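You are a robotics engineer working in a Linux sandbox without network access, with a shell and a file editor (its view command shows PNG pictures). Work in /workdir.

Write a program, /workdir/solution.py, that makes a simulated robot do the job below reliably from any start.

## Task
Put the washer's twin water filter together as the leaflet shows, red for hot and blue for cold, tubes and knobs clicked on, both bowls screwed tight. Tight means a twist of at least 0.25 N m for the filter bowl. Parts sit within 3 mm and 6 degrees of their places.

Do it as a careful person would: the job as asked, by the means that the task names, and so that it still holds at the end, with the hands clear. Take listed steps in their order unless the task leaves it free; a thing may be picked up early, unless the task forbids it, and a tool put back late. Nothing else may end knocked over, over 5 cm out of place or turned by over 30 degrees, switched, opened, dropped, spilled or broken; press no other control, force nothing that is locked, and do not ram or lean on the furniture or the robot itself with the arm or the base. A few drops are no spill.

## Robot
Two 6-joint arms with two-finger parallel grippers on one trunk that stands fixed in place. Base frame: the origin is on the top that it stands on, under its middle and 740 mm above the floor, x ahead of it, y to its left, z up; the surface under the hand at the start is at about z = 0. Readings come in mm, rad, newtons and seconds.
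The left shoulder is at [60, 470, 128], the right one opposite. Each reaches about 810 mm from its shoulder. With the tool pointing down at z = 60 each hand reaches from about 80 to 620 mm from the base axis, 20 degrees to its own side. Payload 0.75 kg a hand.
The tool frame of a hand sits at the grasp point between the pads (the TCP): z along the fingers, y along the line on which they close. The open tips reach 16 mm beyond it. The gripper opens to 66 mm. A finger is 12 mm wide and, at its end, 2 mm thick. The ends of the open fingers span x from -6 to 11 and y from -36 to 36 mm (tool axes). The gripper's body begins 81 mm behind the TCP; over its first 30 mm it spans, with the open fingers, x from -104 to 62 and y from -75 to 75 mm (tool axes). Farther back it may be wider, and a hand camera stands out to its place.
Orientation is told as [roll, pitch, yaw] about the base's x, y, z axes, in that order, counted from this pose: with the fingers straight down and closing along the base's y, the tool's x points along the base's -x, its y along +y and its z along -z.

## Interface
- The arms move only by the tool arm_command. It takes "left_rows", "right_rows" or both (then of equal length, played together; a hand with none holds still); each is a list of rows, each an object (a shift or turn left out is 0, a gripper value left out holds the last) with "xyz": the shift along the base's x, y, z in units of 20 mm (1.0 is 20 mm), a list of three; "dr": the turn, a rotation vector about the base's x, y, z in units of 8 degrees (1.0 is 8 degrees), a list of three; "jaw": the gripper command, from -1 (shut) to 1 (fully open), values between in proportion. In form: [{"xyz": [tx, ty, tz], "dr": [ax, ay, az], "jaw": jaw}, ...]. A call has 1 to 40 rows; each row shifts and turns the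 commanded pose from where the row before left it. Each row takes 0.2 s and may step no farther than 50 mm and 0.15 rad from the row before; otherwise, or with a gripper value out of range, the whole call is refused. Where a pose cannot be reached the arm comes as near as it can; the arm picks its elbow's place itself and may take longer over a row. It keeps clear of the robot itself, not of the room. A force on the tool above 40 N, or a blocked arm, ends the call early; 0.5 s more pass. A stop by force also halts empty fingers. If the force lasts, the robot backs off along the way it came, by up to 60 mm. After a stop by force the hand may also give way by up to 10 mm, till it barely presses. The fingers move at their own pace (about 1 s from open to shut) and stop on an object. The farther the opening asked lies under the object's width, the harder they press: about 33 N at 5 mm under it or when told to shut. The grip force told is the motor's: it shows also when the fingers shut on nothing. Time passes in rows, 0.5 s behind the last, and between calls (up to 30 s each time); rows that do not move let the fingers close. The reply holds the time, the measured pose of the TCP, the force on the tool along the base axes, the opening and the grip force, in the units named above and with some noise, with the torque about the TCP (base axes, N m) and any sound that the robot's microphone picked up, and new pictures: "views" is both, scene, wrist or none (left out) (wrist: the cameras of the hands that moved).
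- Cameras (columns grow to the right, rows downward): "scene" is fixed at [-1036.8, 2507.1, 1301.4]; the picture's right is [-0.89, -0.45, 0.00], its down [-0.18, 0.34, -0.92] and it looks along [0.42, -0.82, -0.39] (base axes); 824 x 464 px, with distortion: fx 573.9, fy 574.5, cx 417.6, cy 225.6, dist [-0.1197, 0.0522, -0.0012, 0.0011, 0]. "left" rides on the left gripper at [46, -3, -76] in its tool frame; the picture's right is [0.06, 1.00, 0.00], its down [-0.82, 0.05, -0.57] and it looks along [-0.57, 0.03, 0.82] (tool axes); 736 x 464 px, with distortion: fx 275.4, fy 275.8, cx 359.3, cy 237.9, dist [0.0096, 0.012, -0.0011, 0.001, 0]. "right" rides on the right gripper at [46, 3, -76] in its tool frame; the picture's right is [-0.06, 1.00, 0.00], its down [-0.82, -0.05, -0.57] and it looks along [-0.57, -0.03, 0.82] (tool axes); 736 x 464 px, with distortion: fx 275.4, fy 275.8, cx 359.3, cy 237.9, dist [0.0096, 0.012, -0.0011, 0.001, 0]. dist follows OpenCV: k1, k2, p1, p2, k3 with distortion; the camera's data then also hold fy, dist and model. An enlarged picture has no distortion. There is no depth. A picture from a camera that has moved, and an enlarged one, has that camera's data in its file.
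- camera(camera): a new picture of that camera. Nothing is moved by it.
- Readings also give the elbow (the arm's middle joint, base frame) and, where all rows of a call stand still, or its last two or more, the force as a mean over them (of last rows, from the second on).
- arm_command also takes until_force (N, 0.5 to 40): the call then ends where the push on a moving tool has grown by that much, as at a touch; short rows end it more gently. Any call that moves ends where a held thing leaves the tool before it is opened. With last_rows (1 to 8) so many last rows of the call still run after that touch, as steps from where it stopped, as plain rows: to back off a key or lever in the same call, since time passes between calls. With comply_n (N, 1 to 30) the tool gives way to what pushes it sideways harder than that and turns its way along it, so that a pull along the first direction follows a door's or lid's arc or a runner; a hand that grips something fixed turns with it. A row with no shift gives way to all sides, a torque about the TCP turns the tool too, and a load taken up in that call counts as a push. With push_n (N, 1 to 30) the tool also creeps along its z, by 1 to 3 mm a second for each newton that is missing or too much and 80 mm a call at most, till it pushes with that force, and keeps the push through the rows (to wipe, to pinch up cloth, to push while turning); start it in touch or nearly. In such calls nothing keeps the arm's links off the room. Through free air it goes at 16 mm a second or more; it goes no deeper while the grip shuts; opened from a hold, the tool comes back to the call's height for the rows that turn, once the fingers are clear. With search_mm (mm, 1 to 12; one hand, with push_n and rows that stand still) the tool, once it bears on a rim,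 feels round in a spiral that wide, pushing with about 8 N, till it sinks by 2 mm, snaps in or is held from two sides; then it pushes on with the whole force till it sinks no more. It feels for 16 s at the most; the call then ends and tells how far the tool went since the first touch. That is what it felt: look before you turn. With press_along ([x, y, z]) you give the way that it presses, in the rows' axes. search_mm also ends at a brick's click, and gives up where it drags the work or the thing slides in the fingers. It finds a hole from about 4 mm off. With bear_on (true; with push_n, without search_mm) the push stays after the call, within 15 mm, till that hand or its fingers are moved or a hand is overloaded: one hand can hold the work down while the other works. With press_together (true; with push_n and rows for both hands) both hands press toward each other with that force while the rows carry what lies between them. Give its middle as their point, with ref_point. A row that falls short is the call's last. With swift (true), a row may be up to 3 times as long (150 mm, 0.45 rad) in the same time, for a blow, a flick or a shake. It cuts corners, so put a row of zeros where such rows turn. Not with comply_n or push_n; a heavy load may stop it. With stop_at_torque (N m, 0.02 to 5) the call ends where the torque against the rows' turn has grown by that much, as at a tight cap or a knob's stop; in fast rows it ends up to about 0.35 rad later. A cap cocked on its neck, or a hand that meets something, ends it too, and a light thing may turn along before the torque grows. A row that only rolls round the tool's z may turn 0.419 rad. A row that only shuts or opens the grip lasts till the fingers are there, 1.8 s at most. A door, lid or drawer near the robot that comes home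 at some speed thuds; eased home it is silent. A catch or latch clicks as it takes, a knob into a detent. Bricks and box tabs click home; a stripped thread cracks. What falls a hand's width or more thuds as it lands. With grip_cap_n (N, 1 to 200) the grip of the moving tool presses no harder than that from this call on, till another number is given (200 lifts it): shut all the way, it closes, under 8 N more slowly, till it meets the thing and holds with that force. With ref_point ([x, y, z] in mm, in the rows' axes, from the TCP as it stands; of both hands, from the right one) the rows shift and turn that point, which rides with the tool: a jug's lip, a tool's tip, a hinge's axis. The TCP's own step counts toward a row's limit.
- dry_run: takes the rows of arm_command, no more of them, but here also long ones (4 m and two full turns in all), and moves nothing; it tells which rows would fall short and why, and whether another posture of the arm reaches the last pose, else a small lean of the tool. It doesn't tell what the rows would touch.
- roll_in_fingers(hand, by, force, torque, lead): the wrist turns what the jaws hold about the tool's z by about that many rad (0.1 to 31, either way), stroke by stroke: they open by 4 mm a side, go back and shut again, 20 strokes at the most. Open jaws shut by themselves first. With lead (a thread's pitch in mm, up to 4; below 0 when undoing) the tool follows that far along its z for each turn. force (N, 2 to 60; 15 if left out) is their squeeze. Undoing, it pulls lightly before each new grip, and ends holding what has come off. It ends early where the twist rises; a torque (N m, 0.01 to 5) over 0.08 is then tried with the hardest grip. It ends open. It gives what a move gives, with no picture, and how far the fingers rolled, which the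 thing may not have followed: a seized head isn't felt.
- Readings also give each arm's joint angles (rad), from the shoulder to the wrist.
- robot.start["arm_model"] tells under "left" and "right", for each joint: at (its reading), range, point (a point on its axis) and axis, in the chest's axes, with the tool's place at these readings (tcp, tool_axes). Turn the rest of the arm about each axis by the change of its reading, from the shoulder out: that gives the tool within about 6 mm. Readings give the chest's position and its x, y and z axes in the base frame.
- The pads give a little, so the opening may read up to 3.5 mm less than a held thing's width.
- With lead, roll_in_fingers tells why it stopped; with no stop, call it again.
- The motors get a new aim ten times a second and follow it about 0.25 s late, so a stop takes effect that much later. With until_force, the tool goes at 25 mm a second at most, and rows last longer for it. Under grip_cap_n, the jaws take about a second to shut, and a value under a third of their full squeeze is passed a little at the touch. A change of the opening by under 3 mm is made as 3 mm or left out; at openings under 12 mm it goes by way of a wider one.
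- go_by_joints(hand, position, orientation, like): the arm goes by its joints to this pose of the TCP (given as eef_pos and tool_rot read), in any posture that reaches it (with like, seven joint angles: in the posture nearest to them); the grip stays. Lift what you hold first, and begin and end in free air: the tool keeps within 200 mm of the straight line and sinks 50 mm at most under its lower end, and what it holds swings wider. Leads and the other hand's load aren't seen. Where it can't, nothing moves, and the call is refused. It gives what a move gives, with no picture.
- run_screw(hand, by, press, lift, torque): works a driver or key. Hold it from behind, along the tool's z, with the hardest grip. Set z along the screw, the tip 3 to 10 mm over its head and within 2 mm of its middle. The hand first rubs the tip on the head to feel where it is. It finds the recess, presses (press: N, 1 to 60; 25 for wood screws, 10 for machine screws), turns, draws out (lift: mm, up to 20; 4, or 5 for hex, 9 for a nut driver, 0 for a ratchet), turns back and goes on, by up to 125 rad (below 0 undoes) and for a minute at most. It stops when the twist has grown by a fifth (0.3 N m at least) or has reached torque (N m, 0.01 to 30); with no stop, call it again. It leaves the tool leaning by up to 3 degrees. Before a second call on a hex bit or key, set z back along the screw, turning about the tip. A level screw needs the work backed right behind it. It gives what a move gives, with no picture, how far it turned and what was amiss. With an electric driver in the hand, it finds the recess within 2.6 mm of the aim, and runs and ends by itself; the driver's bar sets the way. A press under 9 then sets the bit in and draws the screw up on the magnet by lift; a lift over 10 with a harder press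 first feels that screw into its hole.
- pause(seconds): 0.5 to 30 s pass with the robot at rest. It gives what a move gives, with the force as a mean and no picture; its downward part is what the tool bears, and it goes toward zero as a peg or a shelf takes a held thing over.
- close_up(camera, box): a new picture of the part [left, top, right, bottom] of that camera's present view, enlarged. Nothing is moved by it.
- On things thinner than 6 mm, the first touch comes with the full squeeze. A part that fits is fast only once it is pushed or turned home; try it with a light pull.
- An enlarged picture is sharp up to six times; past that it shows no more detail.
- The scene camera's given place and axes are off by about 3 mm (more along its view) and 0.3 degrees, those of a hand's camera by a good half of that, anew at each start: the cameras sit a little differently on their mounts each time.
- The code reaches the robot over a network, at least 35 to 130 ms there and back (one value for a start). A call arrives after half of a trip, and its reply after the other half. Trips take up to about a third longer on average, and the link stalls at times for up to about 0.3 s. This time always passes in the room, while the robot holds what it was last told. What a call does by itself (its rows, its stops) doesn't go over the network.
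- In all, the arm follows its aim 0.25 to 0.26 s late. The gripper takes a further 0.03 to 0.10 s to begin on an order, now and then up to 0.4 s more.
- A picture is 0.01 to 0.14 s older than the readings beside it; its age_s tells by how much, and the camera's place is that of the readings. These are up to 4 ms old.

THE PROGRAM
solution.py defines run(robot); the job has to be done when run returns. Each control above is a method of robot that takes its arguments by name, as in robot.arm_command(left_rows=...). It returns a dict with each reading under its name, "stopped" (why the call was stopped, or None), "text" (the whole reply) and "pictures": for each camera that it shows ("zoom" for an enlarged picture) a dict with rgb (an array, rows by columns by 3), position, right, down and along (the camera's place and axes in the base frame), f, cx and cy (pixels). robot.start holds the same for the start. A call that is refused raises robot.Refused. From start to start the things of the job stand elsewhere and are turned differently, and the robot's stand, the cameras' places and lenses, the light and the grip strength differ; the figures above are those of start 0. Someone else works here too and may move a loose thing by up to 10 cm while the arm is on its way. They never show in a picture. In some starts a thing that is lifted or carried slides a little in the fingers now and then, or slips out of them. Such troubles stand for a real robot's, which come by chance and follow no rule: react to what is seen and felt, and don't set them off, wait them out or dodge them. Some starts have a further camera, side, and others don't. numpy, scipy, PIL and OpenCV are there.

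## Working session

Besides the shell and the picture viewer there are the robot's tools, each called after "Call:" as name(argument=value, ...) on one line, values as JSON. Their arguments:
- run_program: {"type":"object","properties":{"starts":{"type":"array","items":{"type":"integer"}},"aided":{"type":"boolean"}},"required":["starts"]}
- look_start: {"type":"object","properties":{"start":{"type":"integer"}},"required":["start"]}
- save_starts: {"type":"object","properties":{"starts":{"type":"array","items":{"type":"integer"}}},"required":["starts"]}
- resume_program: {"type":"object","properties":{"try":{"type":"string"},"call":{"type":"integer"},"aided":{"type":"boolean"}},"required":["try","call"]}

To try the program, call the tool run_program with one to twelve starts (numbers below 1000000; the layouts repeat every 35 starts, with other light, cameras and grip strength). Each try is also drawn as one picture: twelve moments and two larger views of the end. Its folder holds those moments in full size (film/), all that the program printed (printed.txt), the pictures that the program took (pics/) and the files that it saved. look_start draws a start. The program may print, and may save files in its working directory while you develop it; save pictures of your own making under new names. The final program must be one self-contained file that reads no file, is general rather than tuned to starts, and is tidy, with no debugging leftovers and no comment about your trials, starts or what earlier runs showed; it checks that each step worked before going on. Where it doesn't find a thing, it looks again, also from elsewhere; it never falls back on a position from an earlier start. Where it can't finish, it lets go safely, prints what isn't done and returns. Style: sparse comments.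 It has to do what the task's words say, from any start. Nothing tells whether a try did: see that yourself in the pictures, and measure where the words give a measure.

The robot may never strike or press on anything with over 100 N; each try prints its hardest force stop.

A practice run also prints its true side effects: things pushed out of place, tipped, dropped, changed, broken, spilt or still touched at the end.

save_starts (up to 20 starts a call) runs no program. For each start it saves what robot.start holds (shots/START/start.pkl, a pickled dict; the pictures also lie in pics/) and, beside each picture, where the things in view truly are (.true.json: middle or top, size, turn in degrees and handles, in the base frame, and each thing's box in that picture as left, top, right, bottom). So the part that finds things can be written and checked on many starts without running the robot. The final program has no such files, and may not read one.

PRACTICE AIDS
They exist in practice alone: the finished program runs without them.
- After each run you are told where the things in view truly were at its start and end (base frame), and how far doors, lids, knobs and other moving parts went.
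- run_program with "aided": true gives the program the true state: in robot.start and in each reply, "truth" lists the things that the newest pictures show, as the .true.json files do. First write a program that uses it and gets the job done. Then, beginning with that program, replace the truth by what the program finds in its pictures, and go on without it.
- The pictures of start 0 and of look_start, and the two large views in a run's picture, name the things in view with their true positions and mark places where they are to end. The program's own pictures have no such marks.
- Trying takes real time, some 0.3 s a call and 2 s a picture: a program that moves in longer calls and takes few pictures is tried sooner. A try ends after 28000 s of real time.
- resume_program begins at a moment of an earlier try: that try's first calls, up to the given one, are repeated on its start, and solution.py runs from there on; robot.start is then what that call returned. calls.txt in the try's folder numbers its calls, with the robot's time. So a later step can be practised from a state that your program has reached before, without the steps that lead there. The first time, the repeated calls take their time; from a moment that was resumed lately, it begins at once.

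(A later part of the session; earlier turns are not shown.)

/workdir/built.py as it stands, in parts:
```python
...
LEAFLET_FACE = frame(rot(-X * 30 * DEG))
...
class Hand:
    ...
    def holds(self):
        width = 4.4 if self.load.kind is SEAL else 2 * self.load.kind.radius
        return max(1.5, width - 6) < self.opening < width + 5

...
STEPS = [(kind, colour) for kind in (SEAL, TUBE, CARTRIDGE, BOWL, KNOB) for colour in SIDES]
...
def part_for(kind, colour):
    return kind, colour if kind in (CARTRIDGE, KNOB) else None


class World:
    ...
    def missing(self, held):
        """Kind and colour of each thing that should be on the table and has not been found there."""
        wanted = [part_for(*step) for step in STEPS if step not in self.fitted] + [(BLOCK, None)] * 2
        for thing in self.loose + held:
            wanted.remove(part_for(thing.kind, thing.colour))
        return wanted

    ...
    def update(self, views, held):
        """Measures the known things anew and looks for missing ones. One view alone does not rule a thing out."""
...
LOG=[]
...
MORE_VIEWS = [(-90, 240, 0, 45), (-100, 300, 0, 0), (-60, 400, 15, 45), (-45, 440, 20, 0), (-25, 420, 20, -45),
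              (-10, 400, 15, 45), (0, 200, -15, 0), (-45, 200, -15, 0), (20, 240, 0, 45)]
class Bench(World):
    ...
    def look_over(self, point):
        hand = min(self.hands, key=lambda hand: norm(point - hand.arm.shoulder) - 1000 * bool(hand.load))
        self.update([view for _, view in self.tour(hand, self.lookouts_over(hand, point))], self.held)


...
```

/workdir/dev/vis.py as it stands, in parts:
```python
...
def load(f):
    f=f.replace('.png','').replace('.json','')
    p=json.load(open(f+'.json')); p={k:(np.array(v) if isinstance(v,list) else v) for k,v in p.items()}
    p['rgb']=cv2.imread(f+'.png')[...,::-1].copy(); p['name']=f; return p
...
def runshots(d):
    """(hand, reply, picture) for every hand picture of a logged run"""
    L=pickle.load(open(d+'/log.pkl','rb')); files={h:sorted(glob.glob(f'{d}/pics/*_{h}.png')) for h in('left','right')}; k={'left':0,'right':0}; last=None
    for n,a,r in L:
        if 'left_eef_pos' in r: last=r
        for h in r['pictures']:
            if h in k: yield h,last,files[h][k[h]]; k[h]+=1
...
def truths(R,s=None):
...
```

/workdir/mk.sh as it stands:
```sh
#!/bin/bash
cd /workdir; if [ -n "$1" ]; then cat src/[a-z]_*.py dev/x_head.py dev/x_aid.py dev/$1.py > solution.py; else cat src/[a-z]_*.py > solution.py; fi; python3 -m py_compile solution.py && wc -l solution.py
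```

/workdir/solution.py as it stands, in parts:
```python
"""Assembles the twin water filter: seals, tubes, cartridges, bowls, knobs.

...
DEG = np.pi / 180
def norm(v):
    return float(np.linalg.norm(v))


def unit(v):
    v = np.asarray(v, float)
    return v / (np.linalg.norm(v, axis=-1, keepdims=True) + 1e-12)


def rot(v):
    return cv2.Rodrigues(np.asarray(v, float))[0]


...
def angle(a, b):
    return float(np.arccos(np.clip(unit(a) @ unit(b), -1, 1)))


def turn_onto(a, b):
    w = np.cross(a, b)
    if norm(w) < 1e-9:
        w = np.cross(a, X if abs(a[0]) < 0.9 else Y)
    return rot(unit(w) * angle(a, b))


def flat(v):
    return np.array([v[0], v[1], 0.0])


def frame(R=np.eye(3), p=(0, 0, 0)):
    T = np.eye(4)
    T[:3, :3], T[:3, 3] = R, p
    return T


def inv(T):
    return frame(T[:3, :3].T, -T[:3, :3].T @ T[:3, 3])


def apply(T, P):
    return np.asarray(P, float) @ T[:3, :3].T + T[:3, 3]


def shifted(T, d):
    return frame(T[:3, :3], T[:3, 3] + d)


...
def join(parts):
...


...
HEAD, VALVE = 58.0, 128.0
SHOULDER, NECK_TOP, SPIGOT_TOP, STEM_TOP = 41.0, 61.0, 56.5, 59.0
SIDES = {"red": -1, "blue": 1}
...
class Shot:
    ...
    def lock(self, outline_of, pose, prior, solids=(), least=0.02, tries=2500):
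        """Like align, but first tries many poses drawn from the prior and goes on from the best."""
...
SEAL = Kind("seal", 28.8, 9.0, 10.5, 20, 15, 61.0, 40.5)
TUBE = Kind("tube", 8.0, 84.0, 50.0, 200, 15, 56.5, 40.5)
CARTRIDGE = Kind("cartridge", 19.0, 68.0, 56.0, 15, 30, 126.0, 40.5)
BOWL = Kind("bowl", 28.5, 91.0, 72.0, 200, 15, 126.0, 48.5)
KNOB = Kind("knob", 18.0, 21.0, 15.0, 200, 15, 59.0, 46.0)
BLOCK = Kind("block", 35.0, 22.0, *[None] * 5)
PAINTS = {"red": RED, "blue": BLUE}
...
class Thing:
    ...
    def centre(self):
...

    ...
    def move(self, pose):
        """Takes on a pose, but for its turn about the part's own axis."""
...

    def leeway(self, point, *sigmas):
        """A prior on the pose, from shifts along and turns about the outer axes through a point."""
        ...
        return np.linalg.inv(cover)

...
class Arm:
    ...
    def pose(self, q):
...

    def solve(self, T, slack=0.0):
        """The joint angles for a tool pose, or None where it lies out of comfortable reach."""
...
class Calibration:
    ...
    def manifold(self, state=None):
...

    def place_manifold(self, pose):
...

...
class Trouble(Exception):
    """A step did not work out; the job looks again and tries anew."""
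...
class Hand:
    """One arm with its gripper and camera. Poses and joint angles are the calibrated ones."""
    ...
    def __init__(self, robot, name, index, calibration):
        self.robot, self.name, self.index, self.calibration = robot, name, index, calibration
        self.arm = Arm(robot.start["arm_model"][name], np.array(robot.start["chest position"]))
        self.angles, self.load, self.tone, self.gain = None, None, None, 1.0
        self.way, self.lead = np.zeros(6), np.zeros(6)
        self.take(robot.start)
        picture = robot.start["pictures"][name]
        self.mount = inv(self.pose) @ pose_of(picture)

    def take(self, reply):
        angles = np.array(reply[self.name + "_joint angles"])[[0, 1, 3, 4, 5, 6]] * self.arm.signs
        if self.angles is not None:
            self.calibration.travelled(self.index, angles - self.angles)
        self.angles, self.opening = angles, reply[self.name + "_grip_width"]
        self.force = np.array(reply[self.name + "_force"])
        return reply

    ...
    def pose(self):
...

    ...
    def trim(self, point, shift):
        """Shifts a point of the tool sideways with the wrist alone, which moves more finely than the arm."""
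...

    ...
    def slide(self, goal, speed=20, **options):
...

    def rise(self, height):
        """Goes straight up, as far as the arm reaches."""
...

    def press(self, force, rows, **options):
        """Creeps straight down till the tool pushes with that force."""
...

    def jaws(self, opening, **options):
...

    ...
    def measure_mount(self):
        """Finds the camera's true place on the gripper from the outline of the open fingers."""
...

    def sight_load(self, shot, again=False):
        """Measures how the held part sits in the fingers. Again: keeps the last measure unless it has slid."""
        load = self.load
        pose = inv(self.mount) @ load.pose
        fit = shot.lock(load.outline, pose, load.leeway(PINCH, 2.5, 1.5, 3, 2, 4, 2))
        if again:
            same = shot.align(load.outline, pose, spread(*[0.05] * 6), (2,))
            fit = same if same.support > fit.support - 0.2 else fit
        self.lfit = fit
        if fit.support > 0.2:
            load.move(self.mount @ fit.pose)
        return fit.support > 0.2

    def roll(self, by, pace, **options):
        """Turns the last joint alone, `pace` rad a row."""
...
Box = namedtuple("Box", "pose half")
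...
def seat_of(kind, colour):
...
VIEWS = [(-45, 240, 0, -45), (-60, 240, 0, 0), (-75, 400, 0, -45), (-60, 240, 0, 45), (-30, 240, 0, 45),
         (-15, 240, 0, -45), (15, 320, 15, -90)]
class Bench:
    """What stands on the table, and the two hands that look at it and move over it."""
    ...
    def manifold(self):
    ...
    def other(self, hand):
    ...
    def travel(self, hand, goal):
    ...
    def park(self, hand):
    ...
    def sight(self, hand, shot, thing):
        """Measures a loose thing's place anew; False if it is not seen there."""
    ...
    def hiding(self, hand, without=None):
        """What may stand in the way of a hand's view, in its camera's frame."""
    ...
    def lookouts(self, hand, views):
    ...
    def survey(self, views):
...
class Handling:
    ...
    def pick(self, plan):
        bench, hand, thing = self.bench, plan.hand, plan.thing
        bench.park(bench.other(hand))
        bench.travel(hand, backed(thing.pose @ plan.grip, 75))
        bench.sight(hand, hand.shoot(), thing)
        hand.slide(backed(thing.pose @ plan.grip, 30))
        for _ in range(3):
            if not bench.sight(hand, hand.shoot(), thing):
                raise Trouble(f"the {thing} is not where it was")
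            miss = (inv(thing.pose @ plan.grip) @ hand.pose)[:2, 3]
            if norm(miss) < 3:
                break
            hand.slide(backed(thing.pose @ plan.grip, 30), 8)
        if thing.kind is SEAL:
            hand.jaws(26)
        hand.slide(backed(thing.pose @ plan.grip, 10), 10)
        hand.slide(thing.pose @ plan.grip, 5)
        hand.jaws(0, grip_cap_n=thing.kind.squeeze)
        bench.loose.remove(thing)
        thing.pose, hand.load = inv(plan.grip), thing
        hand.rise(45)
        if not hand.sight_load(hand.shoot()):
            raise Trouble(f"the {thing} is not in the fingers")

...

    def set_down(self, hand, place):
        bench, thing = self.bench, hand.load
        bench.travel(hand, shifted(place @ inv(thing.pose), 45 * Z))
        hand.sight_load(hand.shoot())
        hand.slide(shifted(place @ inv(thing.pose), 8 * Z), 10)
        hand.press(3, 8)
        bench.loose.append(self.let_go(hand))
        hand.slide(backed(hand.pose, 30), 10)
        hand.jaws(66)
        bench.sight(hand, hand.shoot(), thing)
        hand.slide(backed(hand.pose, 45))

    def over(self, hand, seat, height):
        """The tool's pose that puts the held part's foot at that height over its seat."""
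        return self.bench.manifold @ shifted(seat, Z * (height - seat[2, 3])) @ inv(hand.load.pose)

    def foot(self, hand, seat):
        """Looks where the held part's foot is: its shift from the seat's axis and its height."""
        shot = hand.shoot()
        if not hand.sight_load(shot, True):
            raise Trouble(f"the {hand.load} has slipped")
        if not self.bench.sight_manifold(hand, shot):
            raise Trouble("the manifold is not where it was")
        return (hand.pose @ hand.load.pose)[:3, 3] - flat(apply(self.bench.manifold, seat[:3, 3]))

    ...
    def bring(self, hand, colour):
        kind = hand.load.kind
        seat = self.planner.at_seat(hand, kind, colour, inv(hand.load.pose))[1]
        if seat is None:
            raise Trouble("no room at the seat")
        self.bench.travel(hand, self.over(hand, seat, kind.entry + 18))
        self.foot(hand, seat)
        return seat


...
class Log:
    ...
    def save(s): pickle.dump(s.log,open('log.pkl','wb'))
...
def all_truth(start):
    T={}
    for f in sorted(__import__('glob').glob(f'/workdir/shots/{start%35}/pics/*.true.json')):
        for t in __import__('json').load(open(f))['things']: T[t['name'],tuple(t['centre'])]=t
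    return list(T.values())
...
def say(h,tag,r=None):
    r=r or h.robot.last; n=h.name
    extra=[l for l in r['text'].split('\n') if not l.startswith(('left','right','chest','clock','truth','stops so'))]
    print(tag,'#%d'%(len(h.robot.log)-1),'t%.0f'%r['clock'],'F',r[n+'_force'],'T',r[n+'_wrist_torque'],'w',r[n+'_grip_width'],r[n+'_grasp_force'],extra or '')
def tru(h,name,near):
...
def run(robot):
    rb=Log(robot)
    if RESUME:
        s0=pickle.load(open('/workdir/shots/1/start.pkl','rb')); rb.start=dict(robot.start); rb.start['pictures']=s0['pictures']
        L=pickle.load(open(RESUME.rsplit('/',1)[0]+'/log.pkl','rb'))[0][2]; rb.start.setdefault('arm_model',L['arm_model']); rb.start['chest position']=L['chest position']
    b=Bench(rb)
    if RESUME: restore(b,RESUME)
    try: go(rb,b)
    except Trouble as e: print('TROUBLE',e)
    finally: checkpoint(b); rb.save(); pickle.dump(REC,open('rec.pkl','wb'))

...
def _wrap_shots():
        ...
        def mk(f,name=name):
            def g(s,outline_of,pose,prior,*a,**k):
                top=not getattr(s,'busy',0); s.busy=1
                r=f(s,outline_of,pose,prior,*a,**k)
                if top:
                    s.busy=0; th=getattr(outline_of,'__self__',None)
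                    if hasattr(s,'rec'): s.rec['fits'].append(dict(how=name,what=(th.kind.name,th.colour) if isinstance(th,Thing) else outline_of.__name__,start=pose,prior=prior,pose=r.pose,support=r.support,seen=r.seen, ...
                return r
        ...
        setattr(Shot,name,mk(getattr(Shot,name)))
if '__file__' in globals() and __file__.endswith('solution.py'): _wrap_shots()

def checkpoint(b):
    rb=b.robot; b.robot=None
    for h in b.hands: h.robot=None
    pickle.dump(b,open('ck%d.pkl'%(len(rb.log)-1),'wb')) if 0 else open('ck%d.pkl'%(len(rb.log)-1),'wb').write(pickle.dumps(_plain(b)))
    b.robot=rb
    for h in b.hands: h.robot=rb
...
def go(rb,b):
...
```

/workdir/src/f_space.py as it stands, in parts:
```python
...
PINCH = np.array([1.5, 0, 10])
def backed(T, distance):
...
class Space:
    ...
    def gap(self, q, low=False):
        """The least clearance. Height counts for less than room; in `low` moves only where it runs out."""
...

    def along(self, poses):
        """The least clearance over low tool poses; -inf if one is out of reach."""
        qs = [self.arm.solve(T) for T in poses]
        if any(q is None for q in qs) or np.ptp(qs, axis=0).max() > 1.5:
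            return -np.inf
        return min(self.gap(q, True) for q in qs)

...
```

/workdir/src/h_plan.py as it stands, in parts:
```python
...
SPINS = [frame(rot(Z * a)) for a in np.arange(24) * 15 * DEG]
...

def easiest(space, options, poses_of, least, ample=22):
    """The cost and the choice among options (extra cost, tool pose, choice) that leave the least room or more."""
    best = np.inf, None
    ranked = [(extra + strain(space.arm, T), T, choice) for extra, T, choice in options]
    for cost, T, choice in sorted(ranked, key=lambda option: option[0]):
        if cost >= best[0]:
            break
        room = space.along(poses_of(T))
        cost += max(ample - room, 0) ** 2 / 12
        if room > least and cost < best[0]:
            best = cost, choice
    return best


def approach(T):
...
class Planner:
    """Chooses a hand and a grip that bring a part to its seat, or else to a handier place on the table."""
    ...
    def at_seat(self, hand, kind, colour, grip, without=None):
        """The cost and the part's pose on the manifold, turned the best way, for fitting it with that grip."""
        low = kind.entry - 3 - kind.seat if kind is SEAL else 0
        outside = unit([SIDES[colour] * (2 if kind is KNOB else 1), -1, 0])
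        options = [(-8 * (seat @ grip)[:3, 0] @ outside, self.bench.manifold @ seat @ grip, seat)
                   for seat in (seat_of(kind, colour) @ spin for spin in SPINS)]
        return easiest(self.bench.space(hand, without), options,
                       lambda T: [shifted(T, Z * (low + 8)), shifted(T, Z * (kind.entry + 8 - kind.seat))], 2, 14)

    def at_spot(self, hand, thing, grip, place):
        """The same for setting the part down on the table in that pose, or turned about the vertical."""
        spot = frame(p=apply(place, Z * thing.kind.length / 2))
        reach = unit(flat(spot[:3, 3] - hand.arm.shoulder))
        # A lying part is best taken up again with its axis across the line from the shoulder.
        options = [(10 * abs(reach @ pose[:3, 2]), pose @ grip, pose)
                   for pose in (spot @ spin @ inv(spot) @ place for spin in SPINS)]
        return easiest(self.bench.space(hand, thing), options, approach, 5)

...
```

```bash
cd /workdir; cat > src/k_job.py <<'E'


class Handling:
    """Taking parts up, carrying them and setting them down."""

    def __init__(self, robot):
        self.bench = Bench(robot)
        self.planner, self.focus = Planner(self.bench), np.zeros(3)

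    def pick(self, hand, thing, grip):
        bench, self.focus = self.bench, thing.centre
        bench.park(bench.other(hand))
        bench.travel(hand, backed(thing.pose @ grip, 75))
        view, _ = bench.look(hand)
        bench.update([view], [])
        if thing not in bench.loose or not bench.sight(view, thing):
            raise Trouble(f"the {thing} is not where it was")
        if bench.space(hand, thing).along(approach(thing.pose @ grip), 0.08) < -1:
            raise Trouble(f"no room round the {thing}")
        for _ in range(3):
            hand.slide(backed(thing.pose @ grip, 30), 12)
            if not bench.sight(bench.look(hand)[0], thing):
                raise Trouble(f"the {thing} is not where it was")
            if norm((inv(thing.pose @ grip) @ hand.pose)[:2, 3]) < 3:
                break
        if thing.kind is SEAL:
            hand.jaws(26)
        hand.slide(backed(thing.pose @ grip, 10), 10)
        hand.slide(thing.pose @ grip, 5)
        hand.jaws(0, grip_cap_n=thing.kind.squeeze)
        bench.loose.remove(thing)
        thing.pose, hand.load = inv(grip), thing
        if hand.holds():
            hand.rise(45)
        if not (hand.holds() and hand.sight_load(hand.shoot())):
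            raise Trouble(f"the {thing} is not in the fingers")

    @staticmethod
    def let_go(hand):
        thing, hand.load = hand.load, None
        thing.pose = hand.pose @ thing.pose
        hand.jaws(14 if thing.kind is SEAL else 66, grip_cap_n=200)
        return thing

    def set_down(self, hand, place):
        bench, thing = self.bench, hand.load
        bench.travel(hand, shifted(place @ inv(thing.pose), 45 * Z))
        self.focus = place[:3, 3]
        if not (hand.holds() and hand.sight_load(hand.shoot())):
            raise Trouble(f"the {thing} has slipped")
        hand.slide(shifted(place @ inv(thing.pose), 8 * Z), 10)
        hand.press(3, 8)
        bench.loose.append(self.let_go(hand))
        hand.slide(backed(hand.pose, 30), 10)
        hand.jaws(66)
        bench.sight(bench.look(hand)[0], thing)
        hand.slide(backed(hand.pose, 45))

    def over(self, hand, seat, height):
        """The tool's pose that puts the held part's foot at that height over its seat."""
        return self.bench.manifold @ shifted(seat, Z * (height - seat[2, 3])) @ inv(hand.load.pose)

    def foot(self, hand, seat):
        """Looks where the held part's foot is: its shift from the seat's axis and its height."""
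        before = apply(self.bench.manifold, seat[:3, 3])
        view, seen = self.bench.look(hand)
        if not (hand.holds() and hand.sight_load(view.shot, True)):
            raise Trouble(f"the {hand.load} has slipped")
        self.focus = apply(self.bench.manifold, seat[:3, 3])
        if not seen or norm(self.focus - before) > 20:
            raise Trouble("the manifold is not where it was")
        return (hand.pose @ hand.load.pose)[:3, 3] - flat(self.focus)

    def line_up(self, hand, seat, height, within):
        hand.slide(self.over(hand, seat, height), 5)
        for _ in range(6):
            foot = self.foot(hand, seat)
            if norm(foot[:2]) < within and abs(foot[2] - height) < 2.5:
                break
            if norm(foot[:2]) > 3 or abs(foot[2] - height) > 2.5:
                hand.slide(self.over(hand, seat, height), 5)
            else:
                hand.trim(hand.load.pose[:3, 3], -foot)

    def bring(self, hand, seat):
        """Carries the held part to just over its seat, with a look from high up on the way."""
        low = hand.load.kind.entry + 18
        for height in (150, low) if low < 120 and hand.arm.solve(self.over(hand, seat, 150)) is not None else (low,):
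            self.bench.travel(hand, self.over(hand, seat, height))
            self.foot(hand, seat)


class Fitting(Handling):
    """Putting each kind of part on the manifold."""

    def inspect(self, hand, kind, colour):
        """Looks at a part that should be on its seat. Gives it as seen, in the manifold's frame, or None."""
        bench, seat = self.bench, seat_of(kind, colour)
        top = apply(bench.manifold, flat(seat[:3, 3])) + Z * max(kind.seat + kind.length, NECK_TOP)
        hand.rise(top[2] + 30 - hand.pose[2, 3])
        hand.jaws(66)
        hand.slide(backed(frame(hand.pose[:3, :3], top), 45), 12)
        view, _ = bench.look(hand)
        thing = Thing(*part_for(kind, colour), bench.manifold @ seat)
        prior = thing.leeway(thing.centre + 4 * Z, *((2, 2, 6, 10, 10, 1) if kind is SEAL else (1.5, 1.5, 4, 2, 2, 1)))
        fit = view.shot.lock(thing.outline, [inv(view.camera) @ thing.pose], prior, bench.hiding(view, thing))
        thing.move(view.camera @ fit.pose)
        thing.pose = inv(bench.manifold) @ thing.pose
        bench.fit = fit
        return thing if fit.support > 0.3 else None

    def fit_seal(self, hand, seat, colour):
        """Hooks the ring's far side over the neck, draws it back against it and lets the near side down."""
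        far = unit(flat(seat[:3, 2]))
        self.line_up(hand, shifted(seat, 3.5 * far), 69, 1.5)
        for shift, height in ((3.5, 60), (-2.5, 60), (-2.5, 52)):
            hand.slide(self.over(hand, shifted(seat, shift * far), height), 2)
        self.let_go(hand)
        return self.inspect(hand, SEAL, colour)

    def fit_clicking(self, hand, seat, colour):
        kind = hand.load.kind
        self.line_up(hand, seat, kind.entry + 2.5, 1.2)
        hand.clicked = False
        hand.slide(self.over(hand, seat, kind.entry - 4.5), 2)
        hand.press(12, 10, search_mm=4)
        self.foot(hand, seat)
        for force in (20, 30):
            if not hand.clicked:
                hand.press(force, 8)
                self.foot(hand, seat)
        self.let_go(hand)
        return self.inspect(hand, kind, colour)

    def fit_cartridge(self, hand, seat, colour):
        self.line_up(hand, seat, 128, 1.2)
        hand.slide(self.over(hand, seat, 116), 2)
        self.line_up(hand, seat, 66, 1.2)
        hand.slide(self.over(hand, seat, 55), 2)
        hand.slide(self.over(hand, seat, 44), 4)
        hand.press(3, 6)
        self.let_go(hand)
        return self.inspect(hand, CARTRIDGE, colour)

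    def sweep(self, hand):
        """The widest range of the last joint, round its present angle, that the open hand has room for."""
        space, q = self.bench.space(hand), hand.q
        ends = []
        for way in (-1, 1):
            end = q[5]
            while abs(end + way * 0.1) < 2.7 or way * end < 0:
                if space.gap(np.r_[q[:5], end + way * 0.3], True) < 6:
                    break
                end += way * 0.1
            ends.append(end)
        return ends

    def tighten(self, hand):
        """Turns on in small steps; True once the bowl holds against them."""
        for _ in range(10):
            hand.roll(0.05, 0.06)
            if hand.torque[2] > 0.45:
                return True
        return False

    def fit_bowl(self, hand, seat, colour):
        bench = self.bench
        self.line_up(hand, seat, 113, 2)
        self.line_up(hand, seat, 67, 0.9)
        hand.press(4, 10)
        low, high = self.sweep(hand)
        turned = 0
        for stroke in range(20):
            start = hand.q[5]
            stopped = hand.roll(high - start, 0.25, stop_at_torque=0.25, **({} if stroke else {"push_n": 3}))["stopped"]
            turned += hand.q[5] - start
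            if (stopped or hand.torque[2] > 0.25) and self.tighten(hand) or turned > 45:
                break
            hand.load = None
            hand.jaws(66)
            hand.roll(low - hand.q[5], 0.4)
            for _ in range(3):
                bench.look(hand)
                goal = frame(turn_onto(hand.pose[:3, 2], -Z) @ hand.pose[:3, :3], apply(bench.manifold, flat(seat[:3, 3])) + 135 * Z)
                if norm((goal - hand.pose)[:2, 3]) < 1.5 and abs(hand.pose[2, 3] - 135) < 4:
                    break
                hand.slide(goal, 4)
            hand.jaws(0, grip_cap_n=22)
        hand.load = None
        hand.jaws(66, grip_cap_n=200)
        self.turned = turned
        return self.inspect(hand, BOWL, colour)


class Job(Fitting):
    def prepare(self):
        for hand in self.bench.hands:
            self.bench.park(hand)
        for hand in self.bench.hands:
            for T in self.bench.lookouts(hand, VIEWS):
                self.bench.travel(hand, T)
                if hand.measure_mount():
                    break
            self.bench.park(hand)
        self.bench.survey(VIEWS)

    def find(self, kind, colour):
        """The loose things that could serve for a step, the handiest first."""
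        bench = self.bench
        for look in (lambda: None, lambda: bench.look_over(self.focus), lambda: bench.survey(VIEWS),
                     lambda: bench.survey(MORE_VIEWS)):
            look()
            if bench.found_manifold and part_for(kind, colour) not in bench.missing(bench.held):
                break
        here, there = (apply(bench.manifold, s * SIDES[colour] * HEAD * X) for s in (1, -1))
        return sorted((thing for thing in bench.loose if (thing.kind, thing.colour) == part_for(kind, colour)),
                      key=lambda thing: norm(thing.centre - here) - norm(thing.centre - there))

    def attempt(self, kind, colour):
        """Brings a part one move further; True once it is fitted."""
        bench = self.bench
        hand = next((hand for hand in bench.hands if hand.load), None)
        if hand is None:
            plan = next(filter(None, (self.planner.plan(thing, colour) for thing in self.find(kind, colour))), None)
            if plan is None:
                raise Trouble(f"no {kind.name} within reach")
            hand = plan.hand
            self.pick(hand, plan.thing, plan.grip)
            if plan.place is not None:
                self.set_down(hand, plan.place)
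                return False
        seat = self.planner.at_seat(hand, kind, colour, inv(hand.load.pose))[1]
        if seat is None:
            raise Trouble("no room at the seat")
        self.bring(hand, seat)
        fit = {SEAL: self.fit_seal, CARTRIDGE: self.fit_cartridge, BOWL: self.fit_bowl}.get(kind, self.fit_clicking)
        fit(hand, seat, colour)
        bench.fitted.append((kind, colour))
        return True

    def recover(self):
        bench = self.bench
        for hand in bench.hands:
            if hand.load and not hand.holds():
                self.focus, hand.load = hand.pose[:3, 3], None
            hand.rise(min(70, 200 - hand.pose[2, 3]))
            if not hand.load:
                hand.jaws(66, grip_cap_n=200)
        bench.look_over(self.focus)

    def work(self):
        self.prepare()
        for kind, colour in STEPS:
            for _ in range(6):
                try:
                    if self.attempt(kind, colour):
                        break
                except Trouble:
                    self.recover()
            else:
                break
        for hand in self.bench.hands:
            self.bench.park(hand)


def run(robot):
    Job(robot).work()
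E
python3 - <<'E'
p='/workdir/src/f_space.py'; s=open(p).read()
s=s.replace('''    def along(self, poses):''','''    def along(self, poses, slack=0.0):''').replace("qs = [self.arm.solve(T) for T in poses]","qs = [self.arm.solve(T, slack) for T in poses]")
open(p,'w').write(s)
p='/workdir/src/h_plan.py'; s=open(p).read()
a=s.index('        low = kind.entry'); b=s.index('    def at_spot')
s=s[:a]+'''        low = kind.entry - 12 - kind.seat if kind is SEAL else 0
        # A seal goes on with the side away from the fingers lowest.
        hook = frame(rot(np.cross(unit(flat(apply(grip, PINCH))), Z) * 12 * DEG * (kind is SEAL)))
        outside = unit([SIDES[colour] * (2 if kind is KNOB else 1), -1, 0])
        options = [(-8 * (seat @ grip)[:3, 0] @ outside, self.bench.manifold @ seat @ grip, seat)
                   for seat in (seat_of(kind, colour) @ spin @ hook for spin in SPINS)]
        return easiest(self.bench.space(hand, without), options,
                       lambda T: [shifted(T, Z * (low + 12 * (kind is SEAL) + 8)), shifted(T, Z * (kind.entry + 8 - kind.seat))], 2, 14)

'''+s[b:]
s=s.replace('''        low = kind.entry - 12 - kind.seat if kind is SEAL else 0
''','''        lifts = (25, 35) if kind is SEAL else (8, kind.entry + 8 - kind.seat)
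''').replace('''options,
                       lambda T: [shifted(T, Z * (low + 12 * (kind is SEAL) + 8)), shifted(T, Z * (kind.entry + 8 - kind.seat))], 2, 14)''','''options, lambda T: [shifted(T, Z * z) for z in lifts], 2, 14)''')
open(p,'w').write(s)
E
cat > dev/x_aid.py <<'E'
KINDS={'seal':SEAL,'tube':TUBE,'cartridge':CARTRIDGE,'bowl':BOWL,'knob':KNOB,'block':BLOCK}
def true_thing(t):
    k=KINDS.get(t['name'].split()[-1]); c=t['name'].split()[0]
    if k is None: return None
    R=rot(Z*t['yaw']*DEG)@rot(X*t['tilt']*DEG)
    return Thing(k,c if c in PAINTS else None,frame(R,np.array(t['centre'])-R[:,2]*k.length/2-Z*(.5 if k in(SEAL,KNOB) else 0)))
def all_truth(start):
    T={}
    for f in sorted(__import__('glob').glob(f'/workdir/shots/{start%35}/pics/*.true.json')):
        for t in __import__('json').load(open(f))['things']: T[t['name'],tuple(t['centre'])]=t
    return list(T.values())
def aided_setup(b): pass
import builtins
TR=None
def P(*a):
    if TR: builtins.print(*a,file=TR,flush=True)
def no(h=None): return '#%d'%(len(RB.log)-1)
def extra(r): return [l for l in r['text'].split('\n') if l and not l.startswith(('left','right','chest','clock','truth','stops so'))]
def say(h,tag,r=None):
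    r=r or RB.last; n=h.name
    P(tag,no(),'t%.0f'%r['clock'],'F',r[n+'_force'],'Tz',r[n+'_wrist_torque'][2],'w',r[n+'_grip_width'],r[n+'_grasp_force'],extra(r) or '')
def truth_of(name,near):
    ts=[t for t in RB.last.get('truth') or [] if t['name'].endswith(name)]
    return min(ts,key=lambda t:norm(np.array(t['centre'])-near)) if ts else None
def tru(name,near):
    t=truth_of(name,near); return '' if t is None else 'T%s/%d'%(np.array(t['centre'],int),t['tilt'])
def rel(name,near):
    """true centre relative to the true manifold"""
    t=truth_of(name,near); m=truth_of('manifold',near)
    if t is None or m is None: return ''
    return 'R%s/%d'%(apply(inv(frame(rot(Z*m['yaw']*DEG),flat(m['centre']))),t['centre']).round(1),t['tilt'])
def trace(cls,name,after=None,before=None):
    f=getattr(cls,name); static=isinstance(cls.__dict__.get(name),staticmethod)
    def g(s,*a,**k):
        if before: before(s,*a)
        try: r=f(*a,**k) if static else f(s,*a,**k)
        except Trouble as e:
            if not getattr(e,'told',0): e.told=1; P('!!',name,no(),e); STAT.append('!'+str(e)[:70]+no())
            raise
        if after: after(s,r,*a)
        return r
    setattr(cls,name,g)
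STAT=[]
def _insp(s,r,h,k,c):
    near=apply(s.bench.manifold,seat_of(k,c)[:3,3]+Z*k.length/2); x=rel(k.name,near)
    P(' inspect',no(),k.name,'%.2f/%d'%(s.bench.fit.support,s.bench.fit.seen),r and '%s/%.0f'%(r.centre,angle(r.axis,Z)/DEG),x)
def _upd(w,r,views,held):
    P(' update',no(),len(views),' '.join('%s%s:%.2f'%(l[0][0],l[2][:2],l[4]) for l in LOG if l[0] in('confirm','intube','extra') and l[4]==l[4]),'missing',[k.name for k,c in w.missing(held)]); LOG.clear()
def _roll(h,r,by,*a):
    if by>0: P('  roll',no(),'%.2f q6 %.2f Tz %.2f F'%(by,h.q[5],h.torque[2]),h.force,'z %.1f'%h.pose[2,3],(r['stopped'] or '')[:40],[l for l in extra(r) if 'heard' in l] or '')
def _take(h,r,*a):
    if 'heard' in r['text']: P('  SOUND',no(),[l for l in extra(r) if 'heard' in l])
def install_traces():
    trace(Bench,'sight',lambda b,r,v,th:P(' sight',no(),th,'%.2f/%d'%(b.fit.support,b.fit.seen),th.centre,tru(th.kind.name,th.centre)))
    trace(Hand,'sight_load',lambda h,r,shot,*a:None if a else P(' load',no(),'%.2f/%d'%(h.lfit.support,h.lfit.seen),h.load.centre,h.load.axis,'w',h.opening))
    trace(Handling,'foot',lambda s,r,h,seat:P('  foot',no(),r,'l %.2f m %.2f/%d chi %.0f'%(h.lfit.support,s.bench.mfit.support,s.bench.mfit.seen,h.calibration.chi),apply(inv(s.bench.manifold)@h.pose,h.load.centre).round(1),rel(h.load.kind.name,apply(h.pose,h.load.centre))))
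    trace(Hand,'press',lambda h,r,*a:say(h,'  press %s z%.1f'%(a[0],h.pose[2,3]),r))
    trace(Hand,'roll',_roll); trace(Hand,'take',_take); trace(Hand,'follow'); trace(Hand,'line'); trace(Bench,'travel')
    trace(World,'update',_upd); trace(Fitting,'inspect',_insp)
    trace(Handling,'pick',before=lambda s,h,th,g:P('PICK',no(),th,h.name,th.centre.round(),'tilt %.0f'%(angle(th.axis,Z)/DEG),'grip %.0f'%(angle(g[:3,2],-Z)/DEG)))
    trace(Handling,'set_down',before=lambda s,h,p:P('SET',no(),p[:3,3].round(),'%.1f'%p[2,2]))
    trace(Job,'attempt',before=lambda s,k,c:(P('==',k.name,c,no(),'t%.0f'%RB.last['clock']),checkpoint(s.bench),STAT.append(k.name[0])))
    trace(Job,'recover',before=lambda s:P('RECOVER',no()))
RESUME=None
def run(robot):
    global RB,TR
    rb=RB=Log(robot); TR=open('trace.txt','w'); install_traces()
    if RESUME:
        s0=pickle.load(open('/workdir/shots/1/start.pkl','rb')); rb.start=dict(robot.start); rb.start['pictures']=s0['pictures']
        L=pickle.load(open(RESUME.rsplit('/',1)[0]+'/log.pkl','rb'))[0][2]; rb.start.setdefault('arm_model',L['arm_model']); rb.start['chest position']=L['chest position']
    job=Job(rb); b=job.bench
    if RESUME: restore(b,RESUME)
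    try: go(job)
    except Trouble as e: print('TROUBLE',e)
    except Exception: P(__import__('traceback').format_exc()); print(__import__('traceback').format_exc()[-400:])
    finally:
        checkpoint(b); rb.save(); pickle.dump(REC,open('rec.pkl','wb')); print('fitted',len(b.fitted),'t%.0f'%rb.last['clock'],' '.join(STAT))

REC=[]
def _wrap_shots():
    os_=Hand.shoot
    def shoot(h):
        s=os_(h); L=RB.log; s.rec=dict(hand=h.name,call=len(L)-1,k=sum(h.name in r['pictures'] for _,_,r in L[bool(RESUME):])-1,args=(h.tone*h.gain,h.mount,h.opening),angles=h.angles,camera=h.camera,tool=h.pose,manifold=h.calibration.manifold(),truth=RB.last.get('truth'),fits=[],load=None if h.load is None else (h.load.kind.name,h.load.colour,h.load.pose)); REC.append(s.rec); return s
    Hand.shoot=shoot
    for name in('lock','align'):
        def mk(f,name=name):
            def g(s,outline_of,pose,prior,*a,**k):
                top=not getattr(s,'busy',0); s.busy=1
                r=f(s,outline_of,pose,prior,*a,**k)
                if top:
                    s.busy=0; th=getattr(outline_of,'__self__',None)
                    if hasattr(s,'rec'): s.rec['fits'].append(dict(how=name,what=(th.kind.name,th.colour) if isinstance(th,Thing) else outline_of.__name__,start=pose[0] if name=='lock' else pose,prior=prior,pose=r.pose,support=r.support,seen=r.seen,solids=[tuple(x) for x in (a[0] if name=='lock' and a else a[1] if len(a)>1 else ())]))
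                return r
            return g
        setattr(Shot,name,mk(getattr(Shot,name)))
if '__file__' in globals() and __file__.endswith('solution.py'): _wrap_shots()

def checkpoint(b): open('ck%d.pkl'%(len(RB.log)-1),'wb').write(pickle.dumps(_plain(b)))
def _plain(b):
    th=lambda t:None if t is None else (t.kind.name,t.colour,t.pose,b.loose.index(t.block) if t.block else None)
    return dict(state=b.calibration.state,cover=b.calibration.cover,loose=[th(t) for t in b.loose],fitted=[(k.name,c) for k,c in b.fitted],leaflet=[tuple(x) for x in b.leaflet],
      hands=[dict(tone=h.tone,way=h.way,lead=h.lead,mount=h.mount,load=th(h.load)) for h in b.hands])
def restore(b,f):
    d=pickle.load(open(f,'rb')); th=lambda t:None if t is None else Thing(KINDS[t[0]],t[1],t[2])
    b.calibration.state,b.calibration.cover=d['state'],d['cover']; b.loose=[th(t) for t in d['loose']]; b.fitted=[(KINDS[k],c) for k,c in d['fitted']]; b.leaflet=[Box(*x) for x in d['leaflet']]; b.found_manifold=True
    for t,x in zip(b.loose,d['loose']):
        if x[3] is not None: t.block=b.loose[x[3]]
    for h,x in zip(b.hands,d['hands']): h.tone,h.way,h.lead,h.mount,h.load=x['tone'],x['way'],x['lead'],x['mount'],th(x['load'])
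E
echo 'def go(job): job.work()' > dev/all.py
cat > dev/fake.py <<'E'
from vis import *
import vis,time
class R0:
    def __init__(s,n): s.start=pickle.load(open(f'/workdir/shots/{n}/start.pkl','rb'))
def bench(n):
    b=Bench(R0(n)); tr=truths([],n); t=[t for t in tr if 'manifold' in t['name']][0]
    b.loose=[x for x in map(true_thing,tr) if x]; b.calibration.place_manifold(frame(rot(Z*t['yaw']*DEG),flat(t['centre']))); b.found_manifold=True
    for t in tr:
        if t['name']=='leaflet': b.leaflet=[Box(frame(rot(Z*t['yaw']*DEG),flat(t['centre']))@frame(p=(0,-96.5,0))@LEAFLET_FACE@frame(p=(0,145,153)),np.array([216,150,158]))]
    return b
if __name__=='__main__':
  for n in map(int,sys.argv[1:]):
    b=bench(n); P=Planner(b); t0=time.time(); o=[]
    for k,c in STEPS:
            s=k.name[0]+':'
            for it in range(4):
                ts=[t for t in b.loose if t.kind is k and t.colour in(None,c)]
                if not ts: s+='?'; break
                seat=(b.manifold@seat_of(k,c))[:3,3]; oth=(b.manifold@seat_of(k,'blue'))[:3,3]
                th=min(ts,key=lambda t:norm(t.centre-seat)-norm(t.centre-oth)); p=P.plan(th,c)
                if p is None: s+='NONE'; break
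                s+='%s%d%s(%d)'%(p.hand.name[0].upper(),round(angle(p.grip[:3,2],-Z)/DEG),'' if p.place is None else '>' if p.place[2,2]>.9 else '_',p.cost)
                if p.place is None: b.loose.remove(th); break
                th.pose=p.place
            b.fitted.append((k,c)); o.append(s)
    print(n,' '.join(o),'%.0fs'%(time.time()-t0),flush=True)
E
./mk.sh all; cd dev; python3 fake.py 0 1 2 3 > /tmp/o1 & cd /workdir/dev; python3 fake.py 22 18 26 13 > /tmp/o2; wait; cat /tmp/o1 /tmp/o2
```

```text
1750 solution.py
0 s:L15(37) s:R0(7) t:L0(-7) t:R0(-7) c:R30(31) c:L15(10) b:L60>(95)L0(-7) b:R60>(81)R0(-7) k:? k:R0(2) 9s
1 s:L0(5) s:R0(2) t:L0(-7) t:R0(-7) c:R15(17) c:L15(10) b:L45>(63)L0(-7) b:R60>(72)R0(-7) k:L0(-6) k:R0(-6) 9s
2 s:L0(2) s:R0(2) t:L0(-7) t:R0(-7) c:R30(32) c:L15(10) b:L60>(71)L0(-7) b:R45>(62)R0(-7) k:L0(11) k:R0(-6) 10s
3 s:R0(3) s:? t:R0(-6) t:L0(-6) c:R0(-6) c:L0(-6) b:R90_(136)R45>(63)R0(-6) b:L45>(68)L0(-6) k:L15>(77)R0(0) k:R15>(82)L0(0) 16s
22 s:R0>(60)L0(4) s:L0(8) t:R0>(61)L0(-5) t:L0(-4) c:R30(31) c:L0(-2) b:R45>(77)L0(-5) b:R45>(76)L0(-4) k:L0(-5) k:R0>(63)L0(-3) 11s
18 s:L0(2) s:R15(23) t:R0(-5) t:? c:L0(-7) c:L30(31) b:R60>(104)R60>(78)R0(-3) b:R0(-7) k:L0(-6) k:? 10s
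26 s:L0(5) s:R0(2) t:L0(-7) t:R0(-7) c:R15(12) c:L15(11) b:L45>(63)L0(-6) b:R60>(71)R0(-7) k:L0(-4) k:R0(-5) 9s
13 s:R0(4) s:? t:L0(-7) t:R0(-7) c:L15(9) c:L15(18) b:L45>(77)L0(-7) b:R60>(94)R0(-7) k:? k:R0(-6) 8s
```

```bash
cd /workdir; wc -l src/*.py
```

```text
  100 src/a_head.py
  292 src/b_vision.py
   92 src/c_parts.py
  104 src/c_search.py
  100 src/d_arm.py
  175 src/e_hand.py
  113 src/f_space.py
  128 src/f_world.py
  125 src/g_bench.py
  126 src/h_plan.py
  267 src/k_job.py
 1622 total
```

Call:
run_program(starts=[36,37,39,40], aided=true)

```text
start 36: the program ran to its end; ended at 850 s after 477 calls; force stops 0; side effects: none; picture: runs/023_start36/film.png
truly, at the start (base frame, mm): filter manifold middle [239.0, 24.0, 31.0], turned -88.0 degrees; bowl seal middle [205.0, 392.0, 5.0], turned -7.0 degrees; red cartridge middle [254.0, -238.0, 34.0], turned -44.0 degrees; bowl seal middle [517.0, -305.0, 5.0], turned 154.0 degrees; blue cartridge middle [384.0, 197.0, 34.0], turned -4.0 degrees; strainer tube middle [261.0, 280.0, 42.0], turned -57.0 degrees; filter bowl middle [416.0, 361.0, 28.0], turned -150.0 degrees; red valve knob middle [407.0, 254.0, 11.0], turned 82.0 degrees; strainer tube middle [426.0, -184.0, 42.0], turned -122.0 degrees; filter bowl middle [454.0, -48.0, 28.0], turned -120.0 degrees; blue valve knob middle [390.0, -294.0, 11.0], turned 115.0 degrees; holder block middle [426.0, -184.0, 11.0], turned -122.0 degrees; holder block middle [261.0, 280.0, 11.0], turned -57.0 degrees; leaflet middle [640.0, 33.0, 133.0], turned -92.0 degrees
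truly, at the end (base frame, mm): filter manifold middle [235.0, 29.0, 31.0], turned -87.0 degrees; bowl seal middle [233.0, 86.0, 44.0], turned 0.0 degrees; red cartridge middle [232.0, 88.0, 74.0], turned 172.0 degrees; blue cartridge middle [238.0, -30.0, 89.0], turned 81.0 degrees; strainer tube middle [232.0, 87.0, 82.0], turned -61.0 degrees; filter bowl middle [232.0, 87.0, 94.0], turned -161.0 degrees; red valve knob middle [229.0, 157.0, 57.0], turned 26.0 degrees; filter bowl middle [237.0, -29.0, 94.0], turned 7.0 degrees; blue valve knob middle [241.0, -99.0, 57.0], turned 178.0 degrees; holder block middle [261.0, 280.0, 11.0], turned -57.0 degrees; holder block middle [425.0, -184.0, 11.0], turned -122.0 degrees
fitted 10 t850 s s t t c !no free way#148 c !no free way#156 c !no free way#163 c !no free way#170 c !no free way#177 c c b !the bowl is not where it was#240 b b b b k k

start 37: the program ran to its end; ended at 754 s after 439 calls; force stops 0; side effects: none; picture: runs/023_start37/film.png
truly, at the start (base frame, mm): filter manifold middle [262.0, 24.0, 31.0], turned -89.0 degrees; bowl seal middle [202.0, 300.0, 5.0], turned -136.0 degrees; red cartridge middle [420.0, -233.0, 34.0], turned 26.0 degrees; bowl seal middle [112.0, -207.0, 5.0], turned -96.0 degrees; blue cartridge middle [216.0, 399.0, 34.0], turned 131.0 degrees; strainer tube middle [353.0, 314.0, 42.0], turned -83.0 degrees; filter bowl middle [391.0, 61.0, 28.0], turned -174.0 degrees; red valve knob middle [98.0, -22.0, 11.0], turned 146.0 degrees; strainer tube middle [255.0, -405.0, 42.0], turned -99.0 degrees; filter bowl middle [445.0, -353.0, 28.0], turned 57.0 degrees; blue valve knob middle [252.0, -195.0, 11.0], turned -104.0 degrees; leaflet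 middle [588.0, 27.0, 133.0], turned -96.0 degrees; holder block middle [353.0, 314.0, 11.0], turned -83.0 degrees; holder block middle [255.0, -405.0, 11.0], turned -99.0 degrees
truly, at the end (base frame, mm): filter manifold middle [260.0, 23.0, 31.0], turned -90.0 degrees; bowl seal middle [259.0, 80.0, 44.0], turned -130.0 degrees; red cartridge middle [259.0, 81.0, 74.0], turned -129.0 degrees; bowl seal middle [259.0, -35.0, 44.0], turned -126.0 degrees; blue cartridge middle [261.0, -35.0, 74.0], turned -156.0 degrees; strainer tube middle [260.0, 81.0, 82.0], turned -105.0 degrees; filter bowl middle [260.0, 81.0, 94.0], turned 70.0 degrees; red valve knob middle [259.0, 151.0, 57.0], turned 87.0 degrees; strainer tube middle [261.0, -35.0, 82.0], turned -49.0 degrees; filter bowl middle [261.0, -35.0, 94.0], turned -169.0 degrees; blue valve knob middle [261.0, -105.0, 57.0], turned -95.0 degrees; holder block middle [254.0, -405.0, 11.0], turned -99.0 degrees; holder block middle [354.0, 315.0, 11.0], turned -84.0 degrees
fitted 10 t754 s s t t c c b b b b k k

start 39: the program ran to its end; ended at 415 s after 220 calls; force stops 1, the hardest at 47 N; side effects: wf cartridge red is still touched; picture: runs/023_start39/film.png
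truly, at the start (base frame, mm): filter manifold middle [305.0, 30.0, 31.0], turned -90.0 degrees; bowl seal middle [439.0, 166.0, 5.0], turned 120.0 degrees; red cartridge middle [95.0, -229.0, 34.0], turned -111.0 degrees; blue cartridge middle [281.0, 387.0, 34.0], turned 42.0 degrees; strainer tube middle [404.0, 403.0, 42.0], turned -116.0 degrees; filter bowl middle [440.0, 37.0, 28.0], turned -64.0 degrees; red valve knob middle [161.0, 4.0, 11.0], turned 175.0 degrees; strainer tube middle [322.0, -241.0, 42.0], turned -104.0 degrees; filter bowl middle [444.0, -134.0, 28.0], turned -111.0 degrees; blue valve knob middle [400.0, -218.0, 11.0], turned -88.0 degrees; holder block middle [322.0, -241.0, 11.0], turned -104.0 degrees; leaflet middle [618.0, 94.0, 133.0], turned -93.0 degrees; holder block middle [404.0, 403.0, 11.0], turned -116.0 degrees
truly, at the end (base frame, mm): filter manifold middle [305.0, 30.0, 31.0], turned -90.0 degrees; bowl seal middle [304.0, 87.0, 45.0], turned 127.0 degrees; red cartridge middle [518.0, -469.0, 388.0], turned -166.0 degrees; bowl seal middle [304.0, -27.0, 45.0], turned 82.0 degrees; blue cartridge middle [281.0, 387.0, 34.0], turned 42.0 degrees; strainer tube middle [305.0, 88.0, 83.0], turned -132.0 degrees; filter bowl middle [440.0, 37.0, 28.0], turned -64.0 degrees; red valve knob middle [161.0, 4.0, 11.0], turned 175.0 degrees; strainer tube middle [305.0, -28.0, 82.0], turned -119.0 degrees; filter bowl middle [444.0, -134.0, 28.0], turned -111.0 degrees; blue valve knob middle [400.0, -218.0, 11.0], turned -88.0 degrees; holder block middle [405.0, 403.0, 11.0], turned -116.0 degrees
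TROUBLE stopped in row 23 (right hand): the arm was blocked; the commanded pose is now the measured one
fitted 4 t415 s s t t c !the red cartridge has slipped#163 c !the red cartridge has slipped#173 c !the red cartridge has slipped#182 c !the red cartridge has slipped#192 c !the red cartridge has slipped#202 c !the red cartridge has slipped#212 !stopped in row 23 (right hand): the arm was blocked; the commanded pos#220

start 40: the program ran to its end; ended at 741 s after 430 calls; force stops 0; side effects: none; picture: runs/023_start40/film.png
truly, at the start (base frame, mm): filter manifold middle [221.0, 11.0, 31.0], turned -127.0 degrees; bowl seal middle [323.0, 448.0, 5.0], turned 36.0 degrees; red cartridge middle [413.0, -180.0, 34.0], turned 24.0 degrees; bowl seal middle [467.0, -91.0, 5.0], turned -74.0 degrees; blue cartridge middle [148.0, 257.0, 34.0], turned 116.0 degrees; strainer tube middle [384.0, 302.0, 42.0], turned -61.0 degrees; filter bowl middle [443.0, 110.0, 28.0], turned -17.0 degrees; red valve knob middle [301.0, 321.0, 11.0], turned -95.0 degrees; strainer tube middle [424.0, -307.0, 42.0], turned -101.0 degrees; filter bowl middle [245.0, -277.0, 28.0], turned 92.0 degrees; blue valve knob middle [333.0, -373.0, 11.0], turned 109.0 degrees; holder block middle [424.0, -307.0, 11.0], turned -101.0 degrees; holder block middle [384.0, 302.0, 11.0], turned -61.0 degrees; leaflet middle [625.0, 25.0, 133.0], turned -91.0 degrees
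truly, at the end (base frame, mm): filter manifold middle [219.0, 11.0, 31.0], turned -126.0 degrees; bowl seal middle [254.0, 59.0, 44.0], turned -53.0 degrees; red cartridge middle [254.0, 59.0, 74.0], turned -88.0 degrees; bowl seal middle [184.0, -35.0, 44.0], turned -139.0 degrees; blue cartridge middle [184.0, -35.0, 90.0], turned -174.0 degrees; strainer tube middle [253.0, 58.0, 82.0], turned -111.0 degrees; filter bowl middle [253.0, 58.0, 94.0], turned -55.0 degrees; red valve knob middle [294.0, 115.0, 57.0], turned 171.0 degrees; filter bowl middle [185.0, -36.0, 94.0], turned -13.0 degrees; blue valve knob middle [144.0, -92.0, 57.0], turned 149.0 degrees; holder block middle [385.0, 301.0, 11.0], turned -61.0 degrees; holder block middle [423.0, -307.0, 11.0], turned -100.0 degrees
fitted 10 t741 s s t t c c b b b b k k
```

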